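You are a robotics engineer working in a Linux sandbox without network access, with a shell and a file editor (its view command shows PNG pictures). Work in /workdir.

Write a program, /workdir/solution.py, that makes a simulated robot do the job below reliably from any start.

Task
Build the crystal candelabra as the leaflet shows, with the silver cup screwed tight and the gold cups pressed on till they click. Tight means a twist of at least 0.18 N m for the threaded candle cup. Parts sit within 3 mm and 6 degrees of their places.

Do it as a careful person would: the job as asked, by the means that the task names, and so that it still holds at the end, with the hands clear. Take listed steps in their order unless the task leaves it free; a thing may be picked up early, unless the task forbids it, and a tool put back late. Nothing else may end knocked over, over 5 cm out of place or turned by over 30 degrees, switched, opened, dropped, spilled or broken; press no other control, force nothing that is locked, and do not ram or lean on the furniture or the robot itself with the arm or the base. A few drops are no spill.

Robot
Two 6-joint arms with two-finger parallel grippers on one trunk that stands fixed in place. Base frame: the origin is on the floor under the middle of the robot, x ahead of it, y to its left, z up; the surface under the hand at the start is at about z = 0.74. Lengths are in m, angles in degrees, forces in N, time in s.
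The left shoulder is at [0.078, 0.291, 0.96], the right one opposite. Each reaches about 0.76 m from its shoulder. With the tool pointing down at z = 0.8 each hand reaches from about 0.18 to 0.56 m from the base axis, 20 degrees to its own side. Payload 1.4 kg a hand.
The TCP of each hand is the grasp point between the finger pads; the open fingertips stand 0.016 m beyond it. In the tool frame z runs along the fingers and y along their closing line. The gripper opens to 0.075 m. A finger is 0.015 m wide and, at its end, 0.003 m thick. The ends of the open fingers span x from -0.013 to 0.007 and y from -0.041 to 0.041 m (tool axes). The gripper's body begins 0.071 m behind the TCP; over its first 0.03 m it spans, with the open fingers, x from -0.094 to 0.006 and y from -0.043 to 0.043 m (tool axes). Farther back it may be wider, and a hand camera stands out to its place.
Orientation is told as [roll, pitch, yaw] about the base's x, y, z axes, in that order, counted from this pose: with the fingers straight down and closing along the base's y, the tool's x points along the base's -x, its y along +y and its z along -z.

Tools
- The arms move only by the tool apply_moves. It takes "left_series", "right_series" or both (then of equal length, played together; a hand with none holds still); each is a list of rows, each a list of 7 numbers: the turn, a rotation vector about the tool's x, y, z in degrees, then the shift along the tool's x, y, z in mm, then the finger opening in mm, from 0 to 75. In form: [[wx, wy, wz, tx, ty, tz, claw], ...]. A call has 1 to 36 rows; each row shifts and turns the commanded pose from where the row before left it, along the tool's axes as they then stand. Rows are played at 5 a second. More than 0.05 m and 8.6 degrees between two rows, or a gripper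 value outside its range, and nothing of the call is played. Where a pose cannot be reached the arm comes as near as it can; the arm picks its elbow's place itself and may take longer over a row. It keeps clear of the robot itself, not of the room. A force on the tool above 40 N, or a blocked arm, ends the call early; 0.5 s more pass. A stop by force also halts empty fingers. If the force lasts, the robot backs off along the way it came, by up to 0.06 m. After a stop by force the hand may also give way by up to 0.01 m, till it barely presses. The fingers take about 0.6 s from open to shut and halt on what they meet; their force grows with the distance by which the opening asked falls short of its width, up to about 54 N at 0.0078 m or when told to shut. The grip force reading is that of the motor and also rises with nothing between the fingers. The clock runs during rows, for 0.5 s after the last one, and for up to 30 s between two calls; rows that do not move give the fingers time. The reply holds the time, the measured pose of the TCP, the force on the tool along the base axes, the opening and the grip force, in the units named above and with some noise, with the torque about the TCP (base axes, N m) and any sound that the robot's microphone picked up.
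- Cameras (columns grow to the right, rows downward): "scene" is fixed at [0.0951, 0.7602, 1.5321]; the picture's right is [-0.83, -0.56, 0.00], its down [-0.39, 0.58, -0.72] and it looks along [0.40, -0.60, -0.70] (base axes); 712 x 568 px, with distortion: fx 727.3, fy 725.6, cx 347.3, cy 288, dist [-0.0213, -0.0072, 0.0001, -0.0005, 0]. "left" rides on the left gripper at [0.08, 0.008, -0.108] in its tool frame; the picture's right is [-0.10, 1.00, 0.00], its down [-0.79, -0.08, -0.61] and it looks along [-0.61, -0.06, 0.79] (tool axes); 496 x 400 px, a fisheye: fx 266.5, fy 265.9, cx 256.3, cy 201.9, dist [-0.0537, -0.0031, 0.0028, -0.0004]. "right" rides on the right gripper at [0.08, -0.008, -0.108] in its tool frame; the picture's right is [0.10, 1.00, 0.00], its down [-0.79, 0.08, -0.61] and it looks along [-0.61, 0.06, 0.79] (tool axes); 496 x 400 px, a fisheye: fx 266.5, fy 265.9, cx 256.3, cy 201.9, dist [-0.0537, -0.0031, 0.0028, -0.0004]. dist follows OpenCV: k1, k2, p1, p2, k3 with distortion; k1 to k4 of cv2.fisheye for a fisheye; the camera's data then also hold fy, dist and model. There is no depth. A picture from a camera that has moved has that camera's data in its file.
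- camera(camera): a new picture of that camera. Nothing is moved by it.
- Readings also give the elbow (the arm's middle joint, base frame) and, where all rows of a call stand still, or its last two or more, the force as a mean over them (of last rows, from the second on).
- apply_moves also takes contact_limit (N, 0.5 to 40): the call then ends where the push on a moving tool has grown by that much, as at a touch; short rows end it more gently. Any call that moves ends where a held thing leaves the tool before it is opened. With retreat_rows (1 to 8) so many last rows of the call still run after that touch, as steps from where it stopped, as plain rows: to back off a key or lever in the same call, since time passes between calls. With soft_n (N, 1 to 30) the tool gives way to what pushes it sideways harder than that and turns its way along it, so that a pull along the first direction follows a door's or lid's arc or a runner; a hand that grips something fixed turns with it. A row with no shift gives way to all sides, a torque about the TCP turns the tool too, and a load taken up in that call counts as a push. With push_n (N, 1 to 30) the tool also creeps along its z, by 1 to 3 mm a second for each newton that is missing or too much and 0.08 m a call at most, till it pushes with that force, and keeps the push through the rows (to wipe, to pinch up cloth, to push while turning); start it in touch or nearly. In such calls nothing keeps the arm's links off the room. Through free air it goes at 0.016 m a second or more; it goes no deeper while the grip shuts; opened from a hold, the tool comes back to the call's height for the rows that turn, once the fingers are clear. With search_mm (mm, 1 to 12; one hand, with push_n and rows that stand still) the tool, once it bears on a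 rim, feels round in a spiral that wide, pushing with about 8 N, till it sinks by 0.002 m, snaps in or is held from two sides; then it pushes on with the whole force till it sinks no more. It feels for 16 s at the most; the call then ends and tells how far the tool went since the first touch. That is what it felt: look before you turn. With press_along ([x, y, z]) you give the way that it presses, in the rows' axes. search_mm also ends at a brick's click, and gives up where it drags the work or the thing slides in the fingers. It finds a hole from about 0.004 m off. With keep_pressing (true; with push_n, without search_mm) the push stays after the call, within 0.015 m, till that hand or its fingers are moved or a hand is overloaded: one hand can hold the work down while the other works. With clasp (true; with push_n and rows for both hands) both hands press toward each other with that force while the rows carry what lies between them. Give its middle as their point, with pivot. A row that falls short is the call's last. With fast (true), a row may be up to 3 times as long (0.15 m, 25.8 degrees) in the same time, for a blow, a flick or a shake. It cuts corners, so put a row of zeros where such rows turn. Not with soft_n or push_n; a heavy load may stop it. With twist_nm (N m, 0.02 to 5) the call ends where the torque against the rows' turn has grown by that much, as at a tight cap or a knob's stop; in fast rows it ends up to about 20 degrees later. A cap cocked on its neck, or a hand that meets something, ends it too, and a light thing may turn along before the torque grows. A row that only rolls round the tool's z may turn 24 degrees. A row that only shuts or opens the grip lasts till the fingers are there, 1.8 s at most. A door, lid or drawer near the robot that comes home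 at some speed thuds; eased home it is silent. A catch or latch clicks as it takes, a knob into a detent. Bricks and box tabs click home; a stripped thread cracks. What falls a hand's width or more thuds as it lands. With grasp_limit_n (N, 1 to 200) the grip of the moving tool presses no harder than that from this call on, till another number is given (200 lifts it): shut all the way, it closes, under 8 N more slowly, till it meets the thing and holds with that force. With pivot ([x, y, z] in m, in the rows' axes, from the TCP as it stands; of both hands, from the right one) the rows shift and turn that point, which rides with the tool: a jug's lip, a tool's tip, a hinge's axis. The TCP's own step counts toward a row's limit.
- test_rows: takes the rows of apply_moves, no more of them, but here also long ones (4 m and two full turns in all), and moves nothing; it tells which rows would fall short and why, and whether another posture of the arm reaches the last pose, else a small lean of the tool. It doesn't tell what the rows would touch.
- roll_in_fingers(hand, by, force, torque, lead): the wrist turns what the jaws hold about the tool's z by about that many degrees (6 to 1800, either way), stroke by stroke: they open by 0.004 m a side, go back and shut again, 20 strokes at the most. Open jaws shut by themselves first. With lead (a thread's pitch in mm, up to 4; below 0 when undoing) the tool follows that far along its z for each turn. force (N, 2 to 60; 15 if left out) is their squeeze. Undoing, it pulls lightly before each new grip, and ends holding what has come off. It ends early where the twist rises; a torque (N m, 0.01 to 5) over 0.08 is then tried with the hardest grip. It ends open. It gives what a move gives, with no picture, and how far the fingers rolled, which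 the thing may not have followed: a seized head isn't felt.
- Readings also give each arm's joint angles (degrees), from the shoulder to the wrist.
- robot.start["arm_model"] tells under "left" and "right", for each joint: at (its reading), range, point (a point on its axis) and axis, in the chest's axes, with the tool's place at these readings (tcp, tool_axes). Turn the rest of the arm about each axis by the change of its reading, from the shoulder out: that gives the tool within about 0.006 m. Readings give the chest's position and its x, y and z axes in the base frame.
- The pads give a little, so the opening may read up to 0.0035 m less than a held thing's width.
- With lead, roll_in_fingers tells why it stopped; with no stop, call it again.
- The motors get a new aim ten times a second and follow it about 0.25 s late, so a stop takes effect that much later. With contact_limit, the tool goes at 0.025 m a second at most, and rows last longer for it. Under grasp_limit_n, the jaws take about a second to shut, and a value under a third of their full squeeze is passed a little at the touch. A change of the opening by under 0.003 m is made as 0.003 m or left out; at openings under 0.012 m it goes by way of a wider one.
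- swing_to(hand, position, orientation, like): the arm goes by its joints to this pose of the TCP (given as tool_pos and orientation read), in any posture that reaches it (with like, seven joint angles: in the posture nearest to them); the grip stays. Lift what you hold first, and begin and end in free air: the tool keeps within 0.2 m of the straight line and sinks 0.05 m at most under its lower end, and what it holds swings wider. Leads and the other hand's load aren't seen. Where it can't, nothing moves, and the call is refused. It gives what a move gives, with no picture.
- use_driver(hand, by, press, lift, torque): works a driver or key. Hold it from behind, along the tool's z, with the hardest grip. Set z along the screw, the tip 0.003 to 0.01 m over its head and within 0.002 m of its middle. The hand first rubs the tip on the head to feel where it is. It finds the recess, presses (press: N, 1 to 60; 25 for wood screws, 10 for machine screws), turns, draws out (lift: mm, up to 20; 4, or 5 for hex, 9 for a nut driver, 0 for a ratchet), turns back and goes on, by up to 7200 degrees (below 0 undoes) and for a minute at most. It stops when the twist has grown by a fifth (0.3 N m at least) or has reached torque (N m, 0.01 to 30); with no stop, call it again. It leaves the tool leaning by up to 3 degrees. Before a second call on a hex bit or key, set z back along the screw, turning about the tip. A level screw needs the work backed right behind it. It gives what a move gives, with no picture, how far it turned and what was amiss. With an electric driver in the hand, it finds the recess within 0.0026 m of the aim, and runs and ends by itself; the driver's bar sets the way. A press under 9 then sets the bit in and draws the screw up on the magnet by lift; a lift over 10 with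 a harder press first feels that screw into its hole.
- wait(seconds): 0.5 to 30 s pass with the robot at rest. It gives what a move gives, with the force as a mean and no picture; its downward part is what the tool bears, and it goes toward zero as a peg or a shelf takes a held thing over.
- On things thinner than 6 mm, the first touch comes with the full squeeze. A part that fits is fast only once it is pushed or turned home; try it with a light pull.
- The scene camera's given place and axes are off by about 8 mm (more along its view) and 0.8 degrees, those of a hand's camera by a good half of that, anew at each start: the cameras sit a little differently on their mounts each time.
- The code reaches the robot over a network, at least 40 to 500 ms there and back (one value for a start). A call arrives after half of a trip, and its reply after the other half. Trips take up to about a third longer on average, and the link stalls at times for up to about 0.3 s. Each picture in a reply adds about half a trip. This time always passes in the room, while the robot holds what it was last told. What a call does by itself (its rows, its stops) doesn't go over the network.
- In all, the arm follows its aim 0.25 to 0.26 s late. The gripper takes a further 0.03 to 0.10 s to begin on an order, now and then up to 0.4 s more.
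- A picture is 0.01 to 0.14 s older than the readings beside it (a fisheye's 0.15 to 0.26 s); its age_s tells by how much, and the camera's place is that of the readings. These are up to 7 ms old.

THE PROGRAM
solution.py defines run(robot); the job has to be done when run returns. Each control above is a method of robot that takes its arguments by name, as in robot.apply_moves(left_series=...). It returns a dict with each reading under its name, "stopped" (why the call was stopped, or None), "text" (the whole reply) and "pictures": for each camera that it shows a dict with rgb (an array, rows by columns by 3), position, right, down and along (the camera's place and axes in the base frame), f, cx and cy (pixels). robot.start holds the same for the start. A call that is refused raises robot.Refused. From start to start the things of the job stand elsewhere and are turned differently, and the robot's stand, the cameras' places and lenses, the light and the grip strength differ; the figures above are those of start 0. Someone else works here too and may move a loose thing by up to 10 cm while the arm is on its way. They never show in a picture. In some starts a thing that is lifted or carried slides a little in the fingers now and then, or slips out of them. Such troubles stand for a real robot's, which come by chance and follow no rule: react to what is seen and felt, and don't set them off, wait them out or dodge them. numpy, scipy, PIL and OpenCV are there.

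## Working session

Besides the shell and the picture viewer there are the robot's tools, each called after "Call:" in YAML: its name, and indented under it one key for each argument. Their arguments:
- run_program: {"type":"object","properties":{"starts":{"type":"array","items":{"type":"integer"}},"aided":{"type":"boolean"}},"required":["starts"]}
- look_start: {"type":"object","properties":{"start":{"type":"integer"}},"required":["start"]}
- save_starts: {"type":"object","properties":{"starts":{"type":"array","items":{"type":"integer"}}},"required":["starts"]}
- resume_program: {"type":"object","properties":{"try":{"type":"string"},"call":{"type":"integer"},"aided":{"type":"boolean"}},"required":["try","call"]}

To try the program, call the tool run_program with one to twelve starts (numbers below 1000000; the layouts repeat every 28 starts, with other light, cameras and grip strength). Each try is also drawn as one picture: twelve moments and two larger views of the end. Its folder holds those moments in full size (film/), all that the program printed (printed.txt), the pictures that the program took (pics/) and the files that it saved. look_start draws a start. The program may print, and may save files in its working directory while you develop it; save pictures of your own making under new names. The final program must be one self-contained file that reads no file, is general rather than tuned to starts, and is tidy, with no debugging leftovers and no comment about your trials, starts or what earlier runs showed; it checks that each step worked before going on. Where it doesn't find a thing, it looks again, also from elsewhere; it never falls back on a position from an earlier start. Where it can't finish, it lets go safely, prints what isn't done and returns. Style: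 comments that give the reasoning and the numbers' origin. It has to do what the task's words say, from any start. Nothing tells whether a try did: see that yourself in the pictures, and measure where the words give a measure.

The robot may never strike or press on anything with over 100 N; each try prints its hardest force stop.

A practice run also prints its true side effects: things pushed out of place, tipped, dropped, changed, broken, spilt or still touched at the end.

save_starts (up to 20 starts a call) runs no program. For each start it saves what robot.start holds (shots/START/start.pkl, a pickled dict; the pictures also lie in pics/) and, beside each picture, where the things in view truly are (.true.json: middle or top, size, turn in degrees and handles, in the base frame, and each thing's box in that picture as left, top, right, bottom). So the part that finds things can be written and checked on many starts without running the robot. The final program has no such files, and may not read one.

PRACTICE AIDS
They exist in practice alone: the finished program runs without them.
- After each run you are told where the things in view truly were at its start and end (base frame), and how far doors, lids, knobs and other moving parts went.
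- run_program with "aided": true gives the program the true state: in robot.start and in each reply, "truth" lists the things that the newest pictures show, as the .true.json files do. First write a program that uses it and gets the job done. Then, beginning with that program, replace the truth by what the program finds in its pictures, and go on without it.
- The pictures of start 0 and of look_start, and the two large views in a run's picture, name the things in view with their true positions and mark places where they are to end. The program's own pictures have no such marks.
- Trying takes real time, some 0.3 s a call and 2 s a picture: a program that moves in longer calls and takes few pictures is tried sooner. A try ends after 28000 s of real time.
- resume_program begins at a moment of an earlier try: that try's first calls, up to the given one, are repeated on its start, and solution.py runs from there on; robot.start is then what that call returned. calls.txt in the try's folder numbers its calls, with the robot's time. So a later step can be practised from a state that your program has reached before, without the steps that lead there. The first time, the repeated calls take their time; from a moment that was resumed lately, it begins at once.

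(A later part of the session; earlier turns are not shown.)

```bash
cd /workdir; cat src/64_handle.py
```

```text
# ======================================================================================
# Taking parts, passing them from hand to hand and setting them down
# ======================================================================================

SQUEEZE = {FOOT: 60, CROSS_ARM: 60}  # N; 20 holds any of the light parts
SPARE = 12 * MM  # by how much the fingers open to let a part go: 6 mm a side clears it in spite of the arm's errors
RUN_UP = 32 * MM  # from how far the second hand comes onto a part: twice what the fingertips stand beyond the TCP
# Places on the mat where a part may be set down.
SPARE_SPOTS = grid(np.arange(0.28, 0.58, 0.02), np.arange(-0.56, 0.57, 0.02), [0.0]).reshape(-1, 3)


def meetings(giver, tool, width, puts, least):
    """Ways for the other hand to take over a part that is held at `tool` (in the part's frame): cost, grip, tool pose.

    The fingers of the two hands stay at least this far apart.
    """
    hand, found = Obstacles([body.dots() for body in gripper(giver.hand, tool, width + 2 * MM)]), []
    for put in puts:
        tools = spun(SPINS[::18] if put.part.shape is CROSS_ARM else SPINS) @ put.grip.tool
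        clear = np.full(len(tools.p), 9 * MM)
        for back in np.array([0, 0.25, 0.55, 1]) * RUN_UP:
            bodies = gripper(giver.other.hand, tools.shifted(-tools.axis * back), put.grip.width + SPARE)
            for body, margin in zip(bodies, np.array([0, 0, 10, 10]) * MM):
                if len(live := np.nonzero(clear > least)[0]):
                    gaps = hand.gap(Body(body.shape, body.pose[live]), 9 * MM + margin) - margin
                    clear[live] = np.minimum(clear[live], gaps)
        costs = put.cost + 1.5 * crowding(clear, least)
        found += [(cost, put.grip, tools[k]) for k, cost in enumerate(costs) if np.isfinite(cost)]
    return sorted(found, key=lambda meeting: meeting[0])


class Handler(Surveyor):
    """Moves parts about."""

    def __init__(self, robot):
        super().__init__(robot)
        self.ghost = []  # the candelabra as it is going to stand
        self.leeway = 42 * MM  # how far the empty block may yet be drawn: it has to end within 50 mm of its place

    def take(self, reach):
        """Pick a part up, looking on the way whether it is still there and where just."""
        arm, part, planned = reach.arm, reach.part, reach.part.pose
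        gripped, self.attempt = reach.tool @ reach.grip.spot, (arm, arm.joints(reach.tool))

        def tool(offset):
            return reach.tool.shifted(part.pose @ planned.local(gripped) - gripped + UP * reach.lift + offset)

        # The first look is from higher up, where the hand would not meet a thing that has been moved.
        arm.claw, lookout = reach.opening, reach.way + UP * 60 * MM
        roomy = arm.has_room(arm.joints(tool(lookout)), self.obstacles(), 8 * MM)
        for offset in [lookout] * bool(roomy) + [reach.way]:
            self.travel(arm, arm.joints(tool(offset)))
            pictures = [self.picture(arm)]
            if self.mind_tall(pictures):
                raise Surprise("something tall has been moved")
            if self.confirm(part, pictures) is False:
                self.miss(part.host or part)
                raise Surprise(f"the {part} is no longer where it was")
        if norm(part.middle - planned @ part.shape.middle) > 7 * MM or norm(part.pose.minus(planned)[:3]) > 9 * DEG:
            raise Surprise(f"the {part} does not lie quite as was thought")
        arm.approach(tool(0), reach.way)
        # On a slope the hand comes down while the fingers close, so that the lower one skims the table.
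        for share in np.linspace(0, 1, 1 + math.ceil(reach.lift / (1.5 * MM)))[1:]:
            # Under 12 mm the gripper would first open wider.
            arm.claw = max(reach.opening + (reach.grip.width - reach.opening) * share, 12.5 * MM)
            arm.glide(tool(-UP * reach.lift * share))
        part.home = part.pose, part.host
        if not self.close_on(arm, part, reach.grip):
            self.lose(part)
            # A pinch that fails has at least turned the part, so the same posture may do next time.
            failure = Trouble if reach.grip.square else Surprise
            raise failure(f"the fingers shut to {arm.gap / MM:.1f} mm on the {part}")
        part.host = None
        up = arm.tool.shifted(UP * 30 * MM)
        arm.glide(up if arm.model.slack(arm.joints(up)) > 0 else arm.tool.shifted(reach.way), load=arm.weight())

    def close_on(self, arm, part, grip):
        """Shut the fingers; True if they hold the part as was meant."""
        arm.set_claw(0, grasp_limit_n=SQUEEZE.get(part.shape, 20))
        # The opening reads up to 3.5 mm less than the part's width; in a pinch any part of it will do.
        if not (-4 * MM < arm.gap - grip.width < 2.5 * MM if grip.square else arm.gap > 4 * MM):
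            return False
        held = arm.tool.inv() @ part.pose
        if arm.gap < grip.width + 10 * MM:
            # The pads square the part up and centre it.
            y, place = np.eye(3)[1], held @ grip.place
            across = held.R @ grip.tool.R[:, 1] if part.shape is CROSS_ARM else unit(y - held.axis * held.axis[1])
            if part.shape is CROSS_ARM:
                place = min([held @ (grip.place * [s, s, 1]) for s in (1, -1)], key=norm)
            held = held.turned(swing(across * np.sign(across[1]), y), place).shifted(-y * place[1])
        arm.held, arm.in_hand, arm.grip, arm.width = part, held, grip, arm.gap
        self.check_hands()
        return True

    def held_guess(self, arm, loose=1.0):
        """The part in the fingers can slide between the pads and swivel about the closing line."""
        sizes = np.r_[1 * DEG, 2 * DEG * loose, 1 * DEG, 1.5 * MM * loose, 0.7 * MM, 1.5 * MM * loose]
        return Guess([arm.held], np.kron(np.eye(2), arm.tool.R) * sizes, arm.tool @ arm.grip.spot)

    def see_held(self, arm, pictures):
        """Find how the part sits in the fingers; if it does not show where it should, it may have slid far."""
        part, others, both = arm.held, self.others(arm.held), len(pictures) > 1
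        # The hand's own camera (the first picture) tells little about how far off the part is. So the other
        # one counts double, and is tried at several distances.
        sight, pictures = unit(part.middle - (arm.tool @ arm.model.mount).p), pictures + pictures[1:]

        def attempt(farther, loose, count):
            part.pose = (arm.tool @ arm.in_hand).shifted(sight * farther * MM)
            search(self.held_guess(arm, loose), pictures, others, count)
            guess = self.held_guess(arm)
            fit([guess], pictures, others, play=2 if both else 0.3)
            return (guess.score - 0.13 - 0.015 * loose) * guess.seen, guess.score, part.pose

        finds = [attempt(farther, 1.5, 800) for farther in (0, 4, -4, 8)] if both else [attempt(0, 1, 600)]
        if max(score for _, score, _ in finds) < (0.4 if both else 0.25):
            finds.append(attempt(0, 4, 4000))
        _, _, part.pose = max(finds, key=lambda find: find[0])
        arm.in_hand = arm.tool.inv() @ part.pose

    def let_go(self, arm):
        """Let what is under the part take its weight, and open the fingers."""
        if norm(arm.load[:3]) > 1:
            arm.glide(arm.tool, load=arm.weight(0))
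        arm.held = None
        arm.set_claw(min(arm.gap + SPARE, WIDE_OPEN))

    def back_off(self, arm, far=35 * MM):
        """Draw the open hand out along whichever line leaves most room."""
        tool, obstacles = arm.tool, self.obstacles(arm)
        ways = ways_out(tool) * far
        q = arm.joints(tool.shifted(ways[:, None] * np.array([0.2, 0.45, 0.7, 1])[:, None]))
        reach, room = (arm.model.slack(q) > 0).all(1), np.full(len(ways), -1.0)
        clear = arm.clearance(q[reach].reshape(-1, 6), obstacles).reshape(-1, 4)
        room[reach] = np.log(np.maximum(clear / (0.1 * MM), 1)).sum(1)  # the narrowest places count most
        arm.glide(tool.shifted(ways[np.argmax(room)]), load=NO_LOAD)

    def meeting_place(self, giver, puts):
        """How the other hand can best take over: the giver's posture, the new grip, and its pose on the part."""
        taker, part, random, count = giver.other, giver.held, self.random, 40000
        options = meetings(giver, giver.in_hand.inv(), giver.gap, puts, 2.2 * MM)[:60]
        if not options:
            raise Trouble(f"no room for a second hand on the {part}")
        # Try the part in many places and attitudes in front of the chest; low ones are better, should it fall.
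        costs, grips, on_part = zip(*options)
        which = random.integers(len(options), size=count)
        place = random.uniform([0.3, -0.25, 0.84], [0.52, 0.25, 1.08], (count, 3))
        heading, (lean, bank) = random.normal(-SIDE[taker.hand] * 50, 40, count), random.uniform(0, 120, (2, count))
        tools = Pose(attitude(heading * DEG, lean * DEG, (2 * bank - 120) * DEG), place)
        takes, nears = taker.joints(tools), taker.joints(tools.shifted(-tools.axis * RUN_UP))
        gives = giver.joints(tools @ Pose.stack(on_part)[which].inv() @ giver.in_hand.inv())
        cost = (np.array(costs)[which] + 2 * strain(taker, takes) + 2 * strain(taker, nears) + strain(giver, gives)
                + 4 * place[:, 2] + 0.1 * np.nan_to_num(takes[:, 4:] ** 2 + gives[:, 4:] ** 2).sum(1)
                + 0.5 * np.nan_to_num(norm((gives - giver.q) * JOINT_LEVERS)))
        for built in self.parts:  # nor should it fall on the work
            cost += 0.2 * built.built * (norm(place[:, :2] - built.middle[:2]) < 0.09)
        obstacles, order = self.obstacles(), np.argsort(cost)[:min(800, np.isfinite(cost).sum())]
        clear = np.minimum(taker.clearance(nears[order], obstacles),
                           giver.clearance(gives[order], obstacles, cargo=giver.cargo))
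        for k in order[clear > 25 * MM]:
            links = Obstacles([body.dots() for body in giver.bodies(gives[k])[4:]])
            if taker.clearance(np.array([takes[k], nears[k]]), links).min() > 20 * MM:
                return gives[k], grips[which[k]], on_part[which[k]]
        raise Trouble(f"no place to hand the {part} over")

    def hand_over(self, giver, puts):
        """Pass the held part to the other hand, which takes it with the grip of one of `puts`."""
        taker, part = giver.other, giver.held
        posture, grip, local = self.meeting_place(giver, puts)
        self.travel(giver, posture)
        taker.claw, tool = grip.width + SPARE, part.pose @ local
        self.travel(taker, taker.joints(tool.shifted(-tool.axis * RUN_UP)))
        self.see_held(giver, [self.picture(giver), self.picture(taker)])
        tool = part.pose @ local
        taker.approach(tool, -tool.axis * RUN_UP)
        if not self.close_on(taker, part, grip):
            raise Trouble(f"the second hand shut to {taker.gap / MM:.1f} mm on the {part}")
        giver.held = None
        giver.set_claw(giver.gap + 10 * MM)
        self.back_off(giver)
        taker.glide(taker.tool, load=taker.weight())
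        self.see_held(taker, [self.picture(taker), self.picture(giver)])

    def carry(self, arm, tool):
        """Bring the held part to a pose just over the table: on a straight line and low if there is room."""
        obstacles = self.obstacles()
        for lift in np.array([0, 35, 60]) * MM:
            corners = [arm.tool, arm.tool.shifted(UP * lift), tool.shifted(UP * (lift + 25 * MM))]
            q = np.concatenate([arm.line(a, b) for a, b in zip(corners, corners[1:])])
            if arm.has_room(q[len(q) // 10:], obstacles, 8 * MM) and arm.has_room(q, obstacles, 1.5 * MM):
                self.make_way(arm, q)
                for corner in corners[1 + (not lift):]:
                    arm.glide(corner, 20 * MM)
                break
        else:
            self.travel(arm, arm.joints(tool.shifted(UP * 30 * MM)))
        try:
            arm.come_to(tool, 6 * MM, 1.5 * MM, 3)
        except Blocked:  # a part that sits awry in the fingers touches down early
            if norm(tool.p - arm.tool.p) > 20 * MM:
                raise
            arm.relax()

    def spot_costs(self, arm):
        """How well suited each spare spot is for the held part: in the open, in easy reach, not far to go."""
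        bodies = self.others(arm.held) + self.ghost
        dots = thin_out(np.concatenate([self.clutter] + [body.dots() for body in bodies]), 12 * MM)
        # A leaning hand needs the more room beside a thing the taller that is.
        room = (cdist(SPARE_SPOTS[:, :2], dots[:, :2]) - np.minimum(0.6 * (dots[:, 2] - TABLE), 60 * MM)).min(1)
        room -= min(arm.held.shape.radius, 40 * MM)
        return (4 * np.maximum(1 - room / (50 * MM), 0) ** 2 + ((from_shoulder(SPARE_SPOTS) - 0.38) / 0.12) ** 2
                + 2 * norm((SPARE_SPOTS - arm.held.middle)[:, :2]))

    def set_down(self, arm, rests=None, site=None, askew=0):
        """Put the held part on the table, at a site or a spare spot, resting in one of the given ways or as it can."""
        part, random, count = arm.held, self.random, 20000
        if rests is None:
            tilts = [tilt + askew for tilt in RESTS[part.shape] if tilt in (0, *LAID_OUT[part.shape])]
            rests = [resting(part.shape, tilt * DEG, 0) @ spun(spin)
                     for tilt in tilts for spin in (SPINS if tilt else [0])]
        spots, cost = (SPARE_SPOTS, self.spot_costs(arm)) if site is None else (site[None] * [1, 1, 0], np.zeros(1))
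        which = random.choice(np.argsort(cost)[:150], count)
        poses = Pose(about(2, random.uniform(0, 2 * math.pi, count)), spots[which])
        poses = poses @ Pose.stack(rests)[random.integers(len(rests), size=count)]
        tools, opening = poses @ arm.in_hand.inv(), np.full(count, min(arm.gap + SPARE, WIDE_OPEN))
        lift = np.maximum(FLOOR - finger_height(tools, opening), 0.5 * MM)
        trip = np.nan_to_num(norm((arm.joints(tools) - arm.q) * JOINT_LEVERS))
        cost = cost[which] + (lift / (4 * MM)) ** 2 + 0.5 * trip  # by `lift` it would have to fall
        obstacles, tools = self.obstacles(), tools.shifted(UP * lift[:, None])
        if site is None:
            some = np.argsort(cost + strain(arm, arm.joints(tools)))[:1500]
            cost[np.setdiff1d(np.arange(count), some)] = np.inf
            gaps = self.obstacles(more=self.ghost).gap(Body(part.shape, poses[some]), 20 * MM)
            cost[some] += crowding(gaps - 11 * MM)
        best = ranked(arm, tools, cost, opening, obstacles, putting=True)
        if not best and site is None and askew < 60:  # it sits awry in the fingers, so just an edge is to touch
            return self.set_down(arm, askew=askew + 20)
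        if not best:
            raise Trouble(f"no room to set the {part} down")
        _, k, _ = best[0]
        self.attempt = arm, arm.joints(tools[k])
        self.carry(arm, tools[k])
        self.let_go(arm)
        part.pose = poses[k].shifted((part.middle - poses[k] @ part.shape.middle) * [1, 1, 0])
        self.back_off(arm)
        if site is None:  # it may roll
            part.home = part.pose, None
            self.lose(part)

    def easiest(self, part, obstacles):
        """The cheapest square grip of either hand on a part, if there is one."""
        costs = {grip: grip.cost for grip in grips_of(part.shape)}
        return cheapest(reach for arm in self.arms.values() for reach in reaches(arm, part, costs, obstacles))

    def draw_block(self, block, shift):
        """Grip the empty block across its top and slide it; False if no hand can.

        It slides under some 3 N, for which the soft wrist gives about 10 mm of the shift.
        """
        obstacles, options = self.obstacles(), []
        heading, lean, bank, along = self.random.uniform([-180, 0, -180, -35], [180, 45, 180, 35], (100000, 4)).T
        tools = Pose(attitude(heading * DEG, lean * DEG, bank * DEG), block.pose @ (along[:, None] * [MM, 0, 0]))
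        tools = tools.shifted(UP * 52 * MM)[np.abs(tools.R[:, :, 1] @ block.pose.R[:, 0]) < math.sin(4 * DEG)]
        # Near its middle it does not turn, and the pads hold it on a slope of 30 degrees or so.
        cost = (block.pose.local(tools.p)[:, 0] / (30 * MM)) ** 2 + (tools.R[:, 2, 1] / math.sin(20 * DEG)) ** 2
        for arm in self.arms.values():
            ends = arm.joints(tools.shifted(shift))
            total = cost + strain(arm, ends)
            live = np.isfinite(total)
            total[live] += crowding(arm.clearance(ends[live], self.obstacles(but=[block]), WIDE_OPEN, within=9 * MM))
            options += [(*found, arm) for found in ranked(arm, tools, total, np.full(len(cost), WIDE_OPEN), obstacles)]
        if not options:
            return False
        _, k, way, arm = cheapest(options)
        arm.claw, self.attempt = WIDE_OPEN, (arm, arm.joints(tools[k]))
        self.travel(arm, arm.joints(tools[k].shifted(way)))
        arm.approach(tools[k], way)
        arm.set_claw(0, grasp_limit_n=20)
        if not 38 * MM < arm.gap < 58 * MM:  # it is 44 mm wide, and more on a slope
            raise Trouble(f"the fingers shut to {arm.gap / MM:.1f} mm on the {block}")
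        before, self.leeway = arm.tool, self.leeway - norm(shift)
        arm.glide(before.shifted(shift), 4 * MM)
        arm.relax()
        block.pose = block.pose.shifted((arm.tool.p - before.p) * [1, 1, 0])
        arm.set_claw(WIDE_OPEN)
        self.back_off(arm)
        self.look_near(block.middle)
        return True

    def uncover(self, part):
        """Make room for a hand over a part that lies close behind the empty block; True if anything was moved."""
        met = []
        for block in [other for other in self.parts if other.shape is EMPTY_BLOCK]:
            forth = -block.pose.R[:, 1] * np.sign(block.pose.R[0, 1])
            if (block.middle - part.middle) @ forth > 22 * MM and block.distance(part.dots()).min() < 60 * MM:
                for far in np.arange(self.leeway, 22 * MM, -5 * MM):
                    end = Body(EMPTY_BLOCK, block.pose.shifted(forth * far))
                    met = [body for body in self.others(block) + self.ghost[:1] if end.distance(body.dots()).min() < 0]
                    if not met and end.distance(self.clutter).min(initial=1) > 0:
                        return self.draw_block(block, forth * far)
        return any(self.fetch(other) for other in met if other.shape in PINCHES)

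    def fetch(self, part):
        """Move a part that lies awkwardly, or in the way, to a spare spot; False if no hand can get hold of it."""
        obstacles = self.obstacles()
        reach = self.easiest(part, obstacles)
        if part.shape in PINCHES and (not reach or reach.cost > 2.5):
            near = min(self.arms.values(), key=lambda arm: norm(arm.model.base.p - part.middle))
            reach = cheapest([reach, pinch(near, part, obstacles, self.random)])
        # From this cost on, only the very ends of the pads would bear on the part.
        if (not reach or reach.cost > 2.8) and self.uncover(part):
            return part in self.lost or self.fetch(part)
        if not reach:
            return False
        self.take(reach)
        # It is put down just as it lay, so it does not matter how exactly it sits in the fingers.
        lay = part.pose.shifted(np.r_[-part.middle[:2], (reach.tool.p - reach.arm.tool.p)[2]])
        self.set_down(reach.arm, None if part.home[1] else [lay])
        self.restock([part.middle])
        return True
```

```bash
cd /workdir; cat src/70_build.py src/60_rig.py
```

```text
# ======================================================================================
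# The job
# ======================================================================================

# The leaflet's steps: the part, the step whose part bears it, its place on that one and the height at which
# it first engages (mm). The heights add up from the parts' sizes. The far drop is hung first, so that the
# hand need not reach over the others.
STEPS = [(FOOT, None, (0, 0, 0), 0),
         (LARGE_BALL, 0, (0, 0, 26), ROD_TOP), (RING, 0, (0, 0, 60), ROD_TOP), (LARGE_BALL, 0, (0, 0, 74), ROD_TOP),
         (CROSS_ARM, 0, (0, 0, 108), ROD_TOP),
         *[(DROP, 4, eye - (0, 0, 37), 10) for eye in EYES[[3, 0, 1, 2]]],
         (SMALL_BALL, 0, (0, 0, 124), ROD_TOP), (DISH, 0, (0, 0, 154), ROD_TOP),
         *[(DISH, 4, post + (0, 0, 28), 42) for post in POSTS],
         (SILVER_CUP, 0, (0, 0, 163), ROD_TOP), *[(GOLD_CUP, 4, post + (0, 0, 33), 42) for post in POSTS],
         (CANDLE, 13, (0, 0, 19), 41), (CANDLE, 14, (0, 0, 13), 35), (CANDLE, 15, (0, 0, 13), 35)]
# What a step may fail with: besides a Trouble, geometry that has no solution shows as one of the others.
MISHAPS = (Trouble, ValueError, LookupError, ArithmeticError, cv2.error)


def ghost_at(site):
    """The finished candelabra at a site, step by step."""
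    bodies = [Body(FOOT, Pose(about(2, 90 * DEG), site))]
    for shape, host, place, _ in STEPS[1:]:
        bodies.append(Body(shape, bodies[host].pose @ placed(np.array(place) * MM)))
    return bodies


class Builder(Fitter):
    """Works through the leaflet."""

    def __init__(self, robot):
        super().__init__(robot)
        self.build = {}  # for each step that is done, its part

    def loose(self, shape):
        """The parts of a shape that are still to be used; lost ones are looked for once they are needed."""
        for looked in (False, True):
            if parts := [part for part in self.parts if part.shape is shape and not part.built]:
                return parts
            if not looked:
                self.restock([part.middle for part in self.lost if part.pose and part.shape is shape])
        raise Trouble(f"no {shape.name} is to be found")

    def choose_site(self):
        """The site in front of the chest where least is in the way."""
        sites = grid(np.arange(0.32, 0.45, 0.01), np.arange(-0.14, 0.15, 0.01), [TABLE]).reshape(-1, 3)
        sites = sites[from_shoulder(sites) < 0.395]  # farther out no hand can point straight down at the silver cup
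        outlines = [body.dots()[:, :2] for body in ghost_at(np.zeros(3))]
        base, whole = cKDTree(outlines[0]), cKDTree(np.concatenate(outlines))
        # For each kind of thing: what it has to be clear of, from and to which distance (mm) that matters, and how
        # much. What is used early has only the foot to fear; what stays where it is must leave room for the hands.
        needs = {FOOT: (base, 0, 1, 0), LARGE_BALL: (base, 10, 30, 1), RING: (base, 10, 30, 1),
                 CROSS_ARM: (base, 10, 30, 3), EMPTY_BLOCK: (whole, 10, 50, 20), CANDLE_BLOCK: (whole, 10, 110, 20),
                 None: (whole, 10, 50, 20)}
        cost = 4 * np.abs(sites[:, 1])
        for shape, dots in [(part.shape, part.dots()) for part in self.parts if not part.host] + [(None, self.clutter)]:
            tree, near, far, weight = needs.get(shape, (whole, 15, 70, 1))
            offsets = (thin_out(dots * [1, 1, 0], 8 * MM) - sites[:, None])[..., :2]
            gap = tree.query(offsets, distance_upper_bound=far * MM)[0].min(1, initial=1) / MM
            cost += weight * np.clip((far - gap) / (far - near), 0, 1) ** 2
        return sites[np.argmin(cost)]

    def in_the_way(self, part):
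        """Whether a part lies where the foot is to stand, or could not be reached once the work has grown."""
        if part.shape not in PINCHES and part.shape is not CROSS_ARM or norm(part.middle - self.ghost[0].middle) > 0.3:
            return False
        if not part.host and self.ghost[0].distance(part.dots()).min() < 10 * MM:
            return True
        last = max(k for k, body in enumerate(self.ghost) if body.shape is part.shape)
        now, then = (self.easiest(part, self.obstacles(but=self.loose(FOOT), more=self.ghost[:k])) for k in (0, last))
        return bool(now) and (not then or then.cost > now.cost + 1.2)

    def place_foot(self):
        """Clear a site and stand the foot on it."""
        foot, = self.loose(FOOT)
        self.ghost = self.ghost or ghost_at(self.choose_site())
        site = self.ghost[0].pose.p
        for _ in range(len(STEPS)):
            if parts := [part for part in self.parts if self.in_the_way(part)]:
                self.fetch_one(parts)
            else:
                break
        if norm(foot.pose.p - site) > 8 * MM:
            if not (plan := self.plan([foot], self.ghost[0])):
                raise Trouble("no hand can move the foot")
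            arm = plan[1].arm
            self.take(plan[1])
            self.see_held(arm, [self.picture(arm)])
            self.set_down(arm, site=site)
            foot.pose = placed(np.r_[foot.pose.p[:2], TABLE])
            if not self.confirm(foot, [self.picture(arm)]) or norm(foot.pose.p - site) > 8 * MM:
                self.miss(foot)
                raise Trouble("the foot does not stand at its site")
        foot.built, self.ghost = True, ghost_at(foot.pose.p)
        return foot

    def mind_foot(self):
        """The bare foot is a loose thing like any other: if it has been moved, stand it back on its site."""
        foot = self.build[0]
        # The cameras' own errors shift it by a few millimetres from look to look.
        if len(self.build) == 1 and (not foot.built or norm(foot.pose.p - self.ghost[0].pose.p) > 15 * MM):
            self.free_hands()
            foot.built = False
            self.place_foot()

    def fetch_one(self, parts):
        """Move one of these parts to a spare spot or, if none can be got hold of, one of their neighbours."""
        near = [other for part in parts for other in self.others(*parts) if other.shape in PINCHES and not other.built
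                and norm(other.middle - part.middle) < 0.1]
        for part in sorted(parts, key=lambda part: part.misses) + near:
            if self.fetch(part):
                return
        raise Trouble(f"no hand can get hold of the {parts[0]}")

    def pick(self, seat):
        """Get a part for a seat into a hand; returns the arm, and the other hand's ways if that is to take over."""
        for arm in self.arms.values():
            if arm.held:  # from the try before
                if arm.held.shape is seat.shape and arm.grip.square:
                    return arm, None
                self.set_down(arm)
        # A part that is very awkward to take where it lies is first moved with whatever grip is easiest.
        for limit in (7, np.inf, np.inf, np.inf):
            if (plan := self.plan(parts := self.loose(seat.shape), seat.entered())) and plan[0] < limit:
                self.take(plan[1])
                return plan[1].arm, plan[2]
            self.fetch_one(parts)
        raise Trouble(f"no hand can bring the {seat.shape.name} to its place")

    def install(self, seat):
        """Bring a part to its seat, and return it."""
        self.mind_foot()
        arm, puts = self.pick(seat)
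        part = arm.held
        self.see_held(arm, [self.picture(arm)])
        if puts or not self.present(arm, seat):
            self.hand_over(arm, puts or ways_to_put(arm.other, seat.entered(), self.obstacles()))
            if not self.present(arm := arm.other, seat):
                raise Trouble(f"the {part} sits awry in the fingers")
        self.heard = ""
        try:
            self.sink(arm, seat, self.enter(arm, seat))
            if part.shape is GOLD_CUP:
                self.press(arm)
            self.let_go(arm)
        except Slip:  # it may well have slid into its place
            self.regain(part, part.pose)
            arm.set_claw(arm.width + SPARE)
        part.pose = Pose(swing(part.pose.axis, UP) @ part.pose.R, seat.host.pose @ seat.place)
        self.back_off(arm)
        if not self.sits(part, seat, [self.picture(arm), self.picture(arm.other)]):
            self.lose(part)
            raise Trouble(f"the {part} does not show in its place")
        if part.shape is CROSS_ARM and part.pose.R[1, 0] < 0:
            part.pose = part.pose @ spun(math.pi)  # both ends are alike; the steps count from the left one
        return part

    def free_hands(self, keep=False):
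        """Set down (or keep) the part in hand and let go of anything else, wherever a step was broken off."""
        for arm in sorted(self.arms.values(), key=lambda arm: bool(arm.held)):
            arm.relax()
            if arm.held and not arm.held.built:
                if not keep:
                    self.set_down(arm)
            elif arm.held or not arm.claw:
                arm.held = None
                arm.set_claw(min(max(arm.gap, arm.width or 0) + SPARE, WIDE_OPEN))
                self.back_off(arm)

    def recover(self, keep):
        """Lift the hands over whatever may have been moved, free them, and look for what has got lost."""
        for arm in self.arms.values():
            for veil in self.veils():
                under = veil[0, 2] + 25 * MM - TABLE - min(height(body) for body in arm.bodies() + [arm.held] if body)
                if under > 0 and norm(veil - arm.tool.p).min() < 0.15:
                    q = arm.line(arm.tool, arm.tool.shifted(UP * under))
                    arm.glide(forward(arm.model.base, q[max(0, np.argmin(np.r_[arm.model.slack(q) > 0, False]) - 1)]))
        self.free_hands(keep and not self.veils())
        if not any(arm.held for arm in self.arms.values()):
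            self.restock([part.middle for part in self.lost if part.pose], thorough=bool(self.veils()))

    def insist(self, action, *arguments, tries=8):
        """Do something; when it goes wrong, tidy up and begin it again, every other time with the part still in hand.

        A posture that has failed is shunned from then on. A surprise counts as a third of a try only.
        """
        failures = surprises = 0
        for arm in self.arms.values():
            arm.shunned = arm.shunned[:0]
        while failures + surprises / 3 < tries:
            try:
                self.attempt = None
                if failures or surprises:
                    self.recover(keep=bool(self.build) and (failures % 2 or not failures))
                return action(*arguments)
            except Surprise as trouble:
                print(f"Trouble: {trouble}.")
                surprises += 1
            except MISHAPS as trouble:
                print(f"Trouble: {trouble}.")
                failures += 1
                for arm, posture in [self.attempt] if self.attempt else []:
                    arm.shunned = np.r_[arm.shunned, [posture]]
        raise Trouble("too many tries have failed")

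    def seat(self, step):
        shape, host, place, top = STEPS[step]
        return Seat(shape, self.build[host], place, top)

    def do_step(self, step):
        """Do one step of the leaflet; it counts as done only once it has been seen, heard or felt to be."""
        if not step:
            self.build[step] = self.insist(self.place_foot)
            return
        part = self.insist(lambda: self.install(self.seat(step)))
        if part.shape is SILVER_CUP:
            self.insist(self.tighten, part)
        if part.shape is GOLD_CUP and not part.fast:
            self.insist(self.press_again, part, tries=3)
        self.build[step] = part

    def inspect(self):
        """Look the finished work over; a drop or a candle that has been knocked out since counts as not done."""
        pictures = self.view_build(self.build[4])
        for step, part in list(self.build.items()):
            if part.shape in (DROP, CANDLE) and not self.sits(part, self.seat(step), pictures):
                del self.build[step]
                self.lose(part)

    def assemble(self):
        """Find the kit, work through the leaflet, and mend what the last look shows to be amiss."""
        spots = self.insist(self.survey, tries=2)
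        self.insist(lambda: self.restock(spots, thorough=bool(self.veils())), tries=3)
        for _ in range(2):
            for step in range(len(STEPS)):
                if step not in self.build:
                    self.do_step(step)
            self.insist(self.inspect, tries=2)
            if len(self.build) == len(STEPS):
                break

    def withdraw(self):
        """Set down whatever is still held, and take both hands clear of the work."""
        self.free_hands()
        for arm in self.arms.values():
            self.park(arm)


def run(robot):
    builder = Builder(robot)
    for stage in (builder.assemble, lambda: builder.insist(builder.withdraw, tries=3)):
        try:
            stage()
        except MISHAPS as trouble:
            print(f"Giving up: {trouble}.")
    undone = collections.Counter(shape.name for step, (shape, *_) in enumerate(STEPS) if step not in builder.build)
    if undone:
        print("Not done:", ", ".join(f"{count} x {name}" for name, count in undone.items()))
    else:
        print("The candelabra is built.")


# ======================================================================================
# The robot with what it knows of the table
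# ======================================================================================

TALL = (FOOT, CANDLE_BLOCK)  # what an arm could run into if it had been moved


class Part(Body):
    """A thing of the kit."""

    def __init__(self, shape, pose=None, host=None):
        super().__init__(shape, pose)
        self.host, self.built = host, False  # the thing that bears it, and whether it is in its final place
        self.place, self.fast = None, False  # where that is on the host, and whether it is pressed or screwed on
        self.score, self.misses = 0.35, 0  # how well its edges showed when it was found, and how often it was missed
        self.home = None  # the pose and the host that it had before it was taken or missed
        self.riders = []  # while it is lost: what it bears, and where

    def __str__(self):
        return self.shape.name

    def veil(self):
        """Dots as high as a tall thing stands, over all the places that it may have been moved to (0.1 m away)."""
        top = max((place @ part.shape.hull)[:, 2].max() for part, place in self.riders + [(self, placed(0 * UP))])
        dots = grid(*[np.arange(-0.3, 0.3, 0.015)] * 2, [0]).reshape(-1, 3)
        return dots[norm(dots) < 0.13 + 0.1 * bool(self.riders)] + np.r_[self.pose.p[:2], TABLE + top]


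class Rig:
    """The two arms, the things whose places are known, and those that are lost."""

    def __init__(self, robot):
        self.robot, self.reading = robot, robot.start
        self.arms = {hand: Arm(self, hand) for hand in HANDS}
        self.parts, self.lost = [], []
        self.clutter = np.zeros((0, 3))  # surface dots of all else that stands on the table
        self.heard, self.at_rest = "", False
        self.attempt = None  # the arm and the posture last chosen for a grip
        self.random = np.random.default_rng(0)  # one stream for all searches, so that a second try differs

    def call(self, control, **arguments):
        """Use a control of the robot and keep its readings; returns why it was stopped, if it was."""
        try:
            self.reading = getattr(self.robot, control)(**arguments)
        except self.robot.Refused as refusal:
            raise Trouble(f"a move was refused ({refusal})") from refusal
        self.heard, self.at_rest = self.heard + str(self.reading.get("heard", "")), control == "wait"
        return self.reading["stopped"]

    def check_hands(self):
        """Carry the held parts along with the hands; fingers that have shut have lost theirs."""
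        for arm in self.arms.values():
            if part := arm.held:
                part.pose = arm.tool @ arm.in_hand
                if arm.gap < 3 * MM:
                    arm.held = None
                    self.lose(part)
                    raise Slip(f"the {part} slipped out of the {arm.hand} hand")

    def rest(self):
        """Let the arms stop creeping, since a picture is up to 0.26 s older than the readings that place it."""
        if not self.at_rest:
            if self.call("wait", seconds=0.5):  # a stop makes the measured pose the commanded one
                for arm in self.arms.values():
                    arm.aim = arm.command(arm.q, arm.load)
            self.check_hands()

    def picture(self, arm):
        self.rest()
        data = self.robot.camera(camera=arm.hand)["pictures"][arm.hand]
        picture = Picture(data, arm.model, arm.gap, arm.other.bodies(), arm.load)
        picture.place(arm.nudge)
        return picture

    def others(self, *parts):
        return [part for part in self.parts if part not in parts]

    def family(self, part):
        """The part with all that sits on it."""
        return [part] + [member for child in self.parts if child.host is part for member in self.family(child)]

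    def lose(self, part):
        """Count a part, with all that it bears, as no longer known."""
        family = self.family(part)
        part.riders = [(rider, part.pose.inv() @ rider.pose) for rider in family[1:]]
        self.parts, self.lost = self.others(*family), self.lost + [part]

    def regain(self, part, pose, host=None):
        """Count a lost part as found at this pose."""
        part.pose, part.host = pose, host
        for rider, place in part.riders:
            rider.pose = pose @ place
        self.parts += [part] + [rider for rider, _ in part.riders]
        self.lost.remove(part)
        self.clutter = self.clutter[part.distance(self.clutter) > 15 * MM]

    def obstacles(self, arm=None, but=(), more=()):
        """What stands on the table and, for a given arm, the other arm too."""
        bodies = self.others(*but, *[a.held for a in self.arms.values()]) + list(more)
        if arm:
            bodies += arm.other.bodies() + [part for part in [arm.other.held] if part and part not in but]
        return Obstacles([self.clutter] + self.veils() + [body.dots() for body in bodies])

    def veils(self):
        return [part.veil() for part in self.lost if part.pose and part.shape in TALL]

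    def park(self, arm):
        """Take an arm to its own side, high over the table and clear of the work."""
        side = SIDE[arm.hand]
        rest = arm.joints(Pose(attitude(10 * DEG * side, 25 * DEG), [0.33, 0.38 * side, 1.03]))
        if np.abs(arm.q - rest).max() > 3 * DEG:
            arm.follow(arm.route(rest, self.obstacles(arm)))

    def make_way(self, arm, postures):
        """The other arm steps aside if it is in the way of these postures."""
        near = Obstacles([body.dots() for body in arm.other.bodies()])
        gap = min(near.gap(body, 0.03).min() for body in arm.bodies(postures, cargo=arm.cargo))
        if gap < 0.02 and not arm.other.held:
            self.park(arm.other)

    def travel(self, arm, q):
        if np.isfinite(q).all():
            self.make_way(arm, joint_line(arm.q, q, 0.03))
        arm.follow(arm.route(q, self.obstacles(arm)))

    def face(self, arm, spot, merit, far, hiding=(), spots=None, keep_off=(), count=10000):
        """Take an arm to the best of many random places from which its camera sees a spot.

        `merit` rates the directions toward the camera and `far` bounds its distance. The bodies in `hiding`
        must leave most of `spots` in sight, and the arm stays clear of those in `keep_off` too.
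        """
        random = self.random
        out = unit(random.normal(size=(count, 3)))
        out[:, 2] = np.abs(out[:, 2]) * 1.15 - 0.15
        out, distance = unit(out), random.uniform(*far, count)
        # The spot is to lie in the half of the picture that the fingers leave free.
        tilt = about(0, random.uniform(8, 26, count) * DEG) @ about(1, random.uniform(-35, 35, count) * DEG)
        down = unit(np.cross(out, random.normal(size=(count, 3))))
        R = np.stack([np.cross(down, -out), down, -out], -1) @ tilt.swapaxes(1, 2)
        q = arm.joints(Pose(R, spot + out * distance[:, None]) @ arm.model.mount.inv())
        cost = strain(arm, q) - merit(out) + 6 * distance + 0.5 * np.nan_to_num(norm((q - arm.q) * JOINT_LEVERS))
        order = np.argsort(cost)[:np.isfinite(cost).sum()]
        obstacles, spots, failed = self.obstacles(arm, more=keep_off), np.array([spot] if spots is None else spots), []
        for some in (order[first:first + 25] for first in range(0, len(order), 25)):
            for k in some[arm.clearance(q[some], obstacles, cargo=arm.cargo) > 22 * MM]:
                new = len(failed) < 4 and all(norm((q[k] - other) * JOINT_LEVERS) > 0.15 for other in failed)
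                if new and hidden(spots, spot + out[k] * distance[k], hiding).mean() < 0.3:
                    try:
                        return self.travel(arm, q[k])
                    except NoWay:
                        failed.append(q[k])
        if count > 10000:
            raise Trouble(f"the {arm.hand} camera has no view of the work")
        return self.face(arm, spot, merit, (far[0], 1.4 * far[1]), hiding, spots, keep_off, 60000)
```

```bash
cd /workdir; cat tmp/x_press.py; echo ------; cat tmp/mk1019.py; echo ------; cat src/x_dev.py; echo -----; cat tmp/r1016.py; cat tmp/replay.py; ls; ls runs 2>/dev/null | tail
```

```text
def run(robot):
    b=Builder(Counted(robot)); restore(b,pickle.load(open('/workdir/tmp/st1019.pkl','rb')))
    for a in b.arms.values(): a.aim=a.command(a.q,a.load)
    a=b.arms['left']; b.check_hands(); seat=b.seat(15)
    wrap_method(Arm,'play',None,lambda s,r,aims,**k:say(b,'play',r,'load',s.load[2],'cup',(s.held.pose.p-seat.host.pose@seat.place)/MM if s.held else None,'tilt',s.held and round(angle_between(s.held.pose.axis,UP)/DEG,1),'F',s.reading('contact_force'),'aim-read',(s.aim.p-s.read.p)/MM))
    b.sink(a,seat,seat.host); b.press(a); b.let_go(a)
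------
__name__='x'; exec(open('/workdir/tmp/replay.py').read())
run='064_start1019'; rig=surveyed(run)
pic(rig,run,'981_right',.041); pl=pic(rig,run,'980_left',.028); pr=pic(rig,run,'981_right',.041)
stand(rig,np.array([0.3225,0.1215]),87,range(15)); rig.see_build([pl,pr]); whole=list(rig.build.values())
for k in (13,14): rig.build[k].fast=True
rig.build[13].place=SCREWED
cup=Part(GOLD_CUP,placed(pl.tool@np.array([0,0,.004])-UP*.025))
g=Guess([cup],freedom(2*MM,2*DEG)); search(g,[pl],whole); fit([g],[pl],whole,play=.1)
a=rig.arms['left']; rig.parts.append(cup); a.held=cup; a.in_hand=a.tool.inv()@cup.pose; a.width=.028; a.claw=0
pitch=np.arccos(-a.tool.axis[2])/DEG; print('pitch',pitch); a.grip=square_grip(HOLDS[GOLD_CUP][0],pitch,(0,6),0.1)
rig.ghost=ghost_at(rig.build[0].pose.p)
d=snapshot(rig); del d['reading']; d['n']=921; pickle.dump(d,open('tmp/st1019.pkl','wb'))
------

# ---------------- development harness (never part of the final program) ----------------
import pickle, os, time, traceback
np.set_printoptions(precision=2,suppress=True,linewidth=170)
SHAPES={s.name:s for s in COLOURS}
class Counted:
    def __init__(s,robot,n=0): s.r,s.n,s.start,s.pics,s.spent=robot,n,robot.start,[],0.
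    def __getattr__(s,name):
        if name=='Refused': return s.r.Refused
        def f(**kw):
            t=time.time();r=getattr(s.r,name)(**kw);s.n+=1;s.spent+=time.time()-t
            if name!='camera' and name!='test_rows':
                extra=[l for l in r['text'].split('\n') if not l.startswith(('t:','left_','right_','chest','left joints','right joints'))]
                if extra: print(f'   [{s.n}] {name}:',' | '.join(extra))
            return r
        return f
def P2(p): return None if p is None else (p.R,p.p)
def snapshot(rig,**more):
    allp=rig.parts+rig.lost+[r for p in rig.lost for r,_ in p.riders]
    ix=lambda p:None if p is None else allp.index(p)
    def enc(p):
        return dict(host=ix(p.host),built=p.built,place=p.place,fast=p.fast,score=p.score,misses=p.misses,home=p.home and (P2(p.home[0]),ix(p.home[1])),riders=[(ix(r),P2(q)) for r,q in p.riders] if p in rig.lost else [])
    return dict(n=rig.robot.n,parts=[(p.shape.name,P2(p.pose),enc(p)) for p in allp],counts=(len(rig.parts),len(rig.lost)),clutter=rig.clutter,barred=np.packbits(rig.barred) if np.ndim(rig.barred) else None,
        ghost=[(b.shape.name,P2(b.pose)) for b in getattr(rig,'ghost',[])],build={k:ix(p) for k,p in getattr(rig,'build',{}).items()},
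        arms={h:dict(err=a.model.errors,aim=P2(a.aim),claw=a.claw,load=a.load,held=ix(a.held),in_hand=P2(a.in_hand),width=a.width,g=a.held and (P2(a.grip.tool),)+tuple(a.grip)[1:]) for h,a in rig.arms.items()},reading={k:v for k,v in rig.reading.items() if k not in('pictures','truth')},**more)
def restore(rig,d):
    allp=[]
    for n,p,v in d['parts']: allp.append(Part(SHAPES[n],p and Pose(*p)));vars(allp[-1]).update(v)
    at=lambda i:None if i is None else allp[i]
    for p in allp: p.host=at(p.host);p.home=p.home and (Pose(*p.home[0]),at(p.home[1]));p.riders=[(at(i),Pose(*q)) for i,q in p.riders]
    a,b=d.get('counts',(len(allp),0));rig.parts,rig.lost=allp[:a],allp[a:a+b]
    if 'counts' not in d:
        for p in allp:
            if p.shape is CANDLE: p.host=[q for q in allp if q.shape is CANDLE_BLOCK][0]
    if d.get('barred') is not None: rig.barred=np.unpackbits(d['barred'])[:Chart.CELLS[...,0].size].reshape(Chart.CELLS.shape[:2])>0
    rig.clutter=d['clutter'];rig.ghost=[Body(SHAPES[n],Pose(*p)) for n,p in d.get('ghost',[])];B=d.get('build',[]);rig.build={k:at(i) for k,i in (B.items() if isinstance(B,dict) else enumerate(B))}
    for k,p in rig.build.items():
        if k and p.place is None: p.place=np.array(STEPS[k][2])*MM
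    if 'reading' in d: rig.reading=d['reading']
    for h,a in rig.arms.items():
        e=d['arms'][h];a.model.set(e['err'])
        if 'aim' in e:
            a.aim,a.claw,a.load=Pose(*e['aim']),e['claw'],e['load']
            if e['held'] is not None and 'g' in e: a.held=at(e['held']);a.in_hand=Pose(*e['in_hand']);a.width=e['width'];a.grip=Grip(Pose(*e['g'][0]),*e['g'][1:])
    rig.robot.n=d.get('n',0)
def checkpoint(rig,name,**more):
    pickle.dump(snapshot(rig,**more),open(f'ck_{name}.pkl','wb'));print(f'== checkpoint {name} at call {rig.robot.n} t={rig.reading["t"]}')
def overlay(p,bodies,others=(),size=400,zoom=None,centre=None,gain=1.3,draw=True):
    c=p.project(bodies[0].middle if centre is None else centre)
    r=zoom or min(150,max(14,1.25*bodies[0].shape.radius*p.focal[0]/norm(bodies[0].middle-p.camera.p)))
    k=size/(2*r);M=np.array([[-k,0,size/2+k*c[0]],[0,-k,size/2+k*c[1]]])
    im=cv2.warpAffine(np.clip(p.rgb*gain,0,255).astype('u1'),M,(size,size),flags=cv2.INTER_CUBIC)
    if draw:
        pts,t,w=visible_edges(bodies,p,list(others))
        for x in p.project(pts)@M[:,:2].T+M[:,2]: cv2.circle(im,(int(x[0]*8),int(x[1]*8)),5,(0,255,0),-1,cv2.LINE_AA,3)
    return im
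DEV={'n':0,'rig':None}
_picture=Rig.picture
def picture(self,arm):
    self.rest()
    data=self.robot.camera(camera=arm.hand)['pictures'][arm.hand]
    p=Picture(data,arm.model,arm.gap,arm.other.bodies(),arm.load);p.place(arm.nudge);p.n=self.robot.n;DEV['rig']=self
    os.makedirs('raw',exist_ok=True)
    d=snapshot(self,data=data,hand=arm.hand);d['clutter']=d['barred']=None
    pickle.dump(d,open(f'raw/{p.n:04d}.pkl','wb'))
    return p
Rig.picture=picture
_fit=fit
def fit(guesses,pictures,others=(),**kw):
    _fit(guesses,pictures,others,**kw);out=np.zeros((len(pictures),6))
    if DEV['rig'] is not None and len(pictures)<=3 and not DEV.get('quiet'):
        os.makedirs('dbg',exist_ok=True)
        print(f'   fit@{[p.n for p in pictures]}','; '.join(f"{g.bodies[0].shape.name} s={g.score:.2f} n={g.seen:.0f} d={(g.free@g.state)[3:]/MM} r={(g.free@g.state)[:3]/DEG}" for g in guesses))
        for p,nu in zip(pictures,out):
            keep=p.camera;p.camera=Pose(turn(-nu[:3])@keep.R,keep.p-nu[3:])
            im=overlay(p,[b for g in guesses for b in g.bodies],others,size=320,zoom=None if len(guesses)==1 else 65 if guesses[-1].within<1 else 170);p.camera=keep
            cv2.putText(im,f'{p.n} {p.hand[0]} '+' '.join(f'{g.score:.2f}' for g in guesses),(3,14),0,.5,(255,255,0),1,cv2.LINE_AA)
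            DEV['n']+=1;cv2.imwrite(f'dbg/{p.n:04d}_{DEV["n"]:03d}.jpg',im[:,:,::-1],[1,93])
    return out

def angle_between(a,b): return np.arctan2(norm(np.cross(a,b)),(a*b).sum(-1))
def jlag(a): return (inverse(a.model.stated,a.aim)-inverse(a.model.stated,a.command(a.q,a.load)))/DEG
def tell(a,tag): print(f'   {tag}: lag',a.lag[3:]/MM,'jlag',jlag(a),'tau',load_torque(a.model.base,a.q,a.load)[1:5],'F',a.reading('contact_force'),'gap',round(a.gap/MM,1))

def wrap_method(cls,name,before=None,after=None):
    f=getattr(cls,name)
    def g(self,*a,**k):
        if before: before(self,*a,**k)
        r=f(self,*a,**k)
        if after: after(self,r,*a,**k)
        return r
    setattr(cls,name,g)
def say(rig,*a): print(f'[{rig.robot.n}]',*a)
def rs(r): return f"{r.part} at {r.part.middle[:2]} {r.arm.hand} cost {r.cost:.1f} pitch {r.grip.pitch} z{r.grip.place[2]/MM:.0f} spot {r.grip.spot[::2]/MM} lean {np.arccos(-r.tool.axis[2])/DEG:.0f} lift {r.lift/MM:.1f}"
wrap_method(Handler,'take',lambda s,r:say(s,'TAKE',rs(r)))
wrap_method(Handler,'close_on',None,lambda s,r,a,p,g:say(s,'closed',r,round(a.gap/MM,1),'lag',a.lag[3:]/MM))
wrap_method(Handler,'draw_block',lambda s,b,sh:say(s,'DRAWBLOCK',b.pose.p/MM,sh/MM),lambda s,r,b,sh:say(s,'drawn',r,b.pose.p/MM,b.pose.R[:,0]))
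wrap_method(Handler,'hand_over',lambda s,*a:say(s,'HANDOVER'))
wrap_method(Handler,'set_down',lambda s,a,*x,**k:say(s,'SETDOWN',a.held),lambda s,r,a,*x,**k:say(s,'set down',a.tool.p))
wrap_method(Surveyor,'look_near',lambda s,spot:say(s,'LOOKNEAR',spot,[str(p) for p in s.lost]),lambda s,r,spot:say(s,'still lost',[str(p) for p in s.lost]))
wrap_method(Surveyor,'look_round',lambda s:say(s,'LOOKROUND',[str(p) for p in s.lost]))
wrap_method(Rig,'regain',None,lambda s,r,p,pose,host=None:s.robot.n>79 and say(s,'regain',p,p.middle,p.pose.axis,round(p.score,2)))
wrap_method(Fitter,'lower',None,lambda s,r,a,d,step:say(s,f'lower {d/MM:.1f} short {r/MM:.1f} lag',a.lag[3:]/MM,'z',round((a.held.pose.p[2]-TABLE)/MM,1)))
wrap_method(Fitter,'line_up',lambda s,a,seat,aside:say(s,'line_up',a.hand,aside/MM),lambda s,r,a,seat,aside:say(s,'lined',(a.held.pose.p-r.pose@seat.mouth)/MM,'tilt',round(angle_between(a.held.pose.axis,UP)/DEG,1)))
wrap_method(Fitter,'locate',None,lambda s,r,p,seat,pics:say(s,'locate',p,round(r[0],2),r[1]/MM,round(angle_between(p.pose.axis,UP)/DEG,1)))
wrap_method(Fitter,'has_given_way',None,lambda s,r,a:say(s,'GIVENWAY' if r else 'entered',a.held,round(a.held.score,2)))
_disp=displacement
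def displacement(b,p,o):
    r=_disp(b,p,o)
    if r.any(): builtins.print(f'   [{p.n}] displaced',p.hand,r/MM)
    return r
wrap_method(Fitter,'sits',None,lambda s,r,p,seat,pics:r or say(s,'NOTSEATED',p))
wrap_method(Builder,'recover',lambda s,keep:say(s,'RECOVER',keep))
wrap_method(Builder,'do_step',lambda s,k:print('#####',k,STEPS[k][0].name),lambda s,r,k:checkpoint(s,f'{k+1:02d}'))
wrap_method(Builder,'inspect',lambda s:say(s,'INSPECT'))
wrap_method(Builder,'choose_site',lambda s:(checkpoint(s,'00'),print('found',' '.join(f'{p.shape.name[:4]}{p.score:.2f}' for p in s.parts),'lost',[str(p) for p in s.lost])))
def _stock(s,pics): DEV['quiet']=1
wrap_method(Surveyor,'take_stock',_stock,lambda s,r,p:DEV.update(quiet=0))
wrap_method(Surveyor,'seek',_stock,lambda s,r,p:DEV.update(quiet=0))
CK=open('/workdir/tmp/CK').read().strip()
import builtins,sys
NOTES=[]
def print(*a,**k):
    t=' '.join(map(str,a))
    if t.startswith(('Trouble','Giving up')):
        NOTES.append(f'@{DEV["b"].robot.n}/s{len(DEV["b"].build)} '+t.replace('Trouble: ',''))
        e=sys.exc_info()[1]
        if e and not isinstance(e,Trouble): traceback.print_exc(file=sys.stdout)
    builtins.print(*a,**k)
_run,_init,_survey=run,Builder.__init__,Builder.survey
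def _i(s,robot): _init(s,robot);DEV['b']=s
Builder.__init__=_i
if CK: Builder.survey=lambda s:restore(s,pickle.load(open(CK,'rb'))) or []
def run(robot):
    try: _run(Counted(robot))
    except Exception: traceback.print_exc(file=sys.stdout)
    b=DEV['b']
    builtins.print('.'+' '*2000)
    builtins.print('END steps',len(b.build),'calls',b.robot.n,'t',b.reading['t'],'cpu',round(time.process_time()),'\n'+'\n'.join(NOTES[:14]))
def _before_glide(a,goal,*x,**k): DEV['g']=(a.tool,a.lag)
def _after_glide(a,r,goal,*x,**k):
    if norm(goal.p-a.tool.p)>4*MM or DEV.get('loud'):
        t,l=DEV['g'];say(a.rig,'glide',a.hand,(goal.p-t.p)/MM,'short',(goal.p-a.tool.p)/MM,'lag was',l[3:]/MM,'is',a.lag[3:]/MM,'jlag',jlag(a),'F',a.reading('contact_force'),'low',np.array([height(b) for b in a.bodies()[:4]])/MM)
wrap_method(Arm,'glide',_before_glide,_after_glide)
-----
__name__='x'; exec(open('/workdir/tmp/replay.py').read())
run='064_start1016'; rig=surveyed(run)
sets=[('724_left','728_left','731_left')]
ims=[]
_fit=fit
LOG=[]
def fit(gs,*a,**k): _fit(gs,*a,**k); LOG.append(gs[0])
for S in sets:
    pics=[]
    for n in S: rig.reading=dict(blank_rig().reading); pics.append(pic(rig,run,n))
    stand(rig,np.array([0.412,0.1225]),90,range(12)); 
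    g=Guess(list(rig.build.values()),freedom([2*MM,2*MM,0])); search(g,pics,[]); fit([g],pics,[]); print('work',rig.build[0].pose.p,g.score)
    keep=list(rig.parts)
    for sh in [SHAPES[s] for s in sys.argv[1:]]:
        rig.parts=list(keep); part=Part(sh); rig.lost=[part]; t=time.time(); LOG.clear()
        rig.seek_on(rig.build[0],[part],pics)
        L=sorted(LOG,key=lambda g:-g.score*min(g.seen/300,1))
        print(sh.name,'FOUND' if not rig.lost else '-',f'{time.time()-t:.0f}s',[(round(g.score,2),int(g.seen),((g.bodies[0].middle-rig.build[0].pose.p)/MM).round().tolist(),g.bodies[0].pose.axis.round(2).tolist()) for g in L[:2]],flush=True)
# offline: rebuild a calibrated rig from the pictures of a production run
exec(open('/workdir/tmp/lib.py').read())
import json,os
from PIL import Image
def data(run,name):
    d=json.load(open(f'/workdir/runs/{run}/pics/{name}.json')); d['rgb']=np.array(Image.open(f'/workdir/runs/{run}/pics/{name}.png').convert('RGB')); return d
def names(run): return sorted([os.path.basename(f)[:-4] for f in glob.glob(f'/workdir/runs/{run}/pics/*.png') if not os.path.basename(f).startswith('000')],key=lambda s:int(s.split('_')[0]))
def put_arm(rig,hand,d,gap):
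    told=Pose(turn(rotvec(np.array([d['right'],d['down'],d['along']]).T)),d['position'])@camera_mount(hand).inv()
    from scipy.spatial.transform import Rotation as Ro
    rig.reading[f'{hand}_orientation']=Ro.from_matrix(told.R@np.diag([-1.0,1,-1])).as_euler('xyz',degrees=True); rig.reading[f'{hand}_tool_pos']=told.p; rig.reading[f'{hand}_finger_gap']=gap
    rig.arms[hand].claw=gap
def blank_rig():
    return Builder(_R({f'{h}_{k}':v for h in HANDS for k,v in dict(orientation=[0,-25,0],tool_pos=[.33,.38*SIDE[h],1.03],finger_gap=.075).items()}))
def pic(rig,run,name,gap=.075):
    a=rig.arms[name.split('_')[1]]; d=data(run,name); put_arm(rig,a.hand,d,gap); p=Picture(d,a.model,gap,a.other.bodies()); p.n=name; return p
def surveyed(run):
    f=f'/workdir/tmp/surv_{run}.pkl'; rig=blank_rig()
    if os.path.exists(f): restore(rig,pickle.load(open(f,'rb'))); return rig
    pics=[]
    for n in names(run)[:38]:
        rig.reading=dict(blank_rig().reading); pics.append(pic(rig,run,n))
    c=Calibration({h:a.model for h,a in rig.arms.items()})
    for p in pics: c.add(p)
    c.solve(); rig.take_stock(pics)
    pickle.dump(snapshot(rig),open(f,'wb')); return rig
def stand(rig,site,yaw,steps):
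    """replace the first steps' parts by the built work"""
    rig.parts=[p for p in rig.parts if p.shape in (EMPTY_BLOCK,CANDLE_BLOCK,CANDLE)]; rig.lost=[]
    for k in steps:
        sh,host,place,_=STEPS[k]; p=Part(sh); p.built=True; p.place=np.array(place)*MM
        if k: p.host=rig.build[host]; p.pose=Pose(about(2,yaw*DEG) if sh is CROSS_ARM else np.eye(3),p.host.pose@p.place)
        else: p.pose=placed(np.r_[site,TABLE])
        rig.build[k]=p; rig.parts.append(p)
if __name__=='__main__':
    rig=surveyed(sys.argv[1]); print([(str(p),p.middle.round(3).tolist()) for p in rig.parts if p.shape in (FOOT,LARGE_BALL,DISH,CROSS_ARM)],[str(p) for p in rig.lost])
old
pics
runs
shots
solution.py
src
start0
tmp
063_start1012
063_start1013
064_start1007
064_start1014
064_start1015
064_start1016
064_start1017
064_start1018
064_start1019
065_start1019
```

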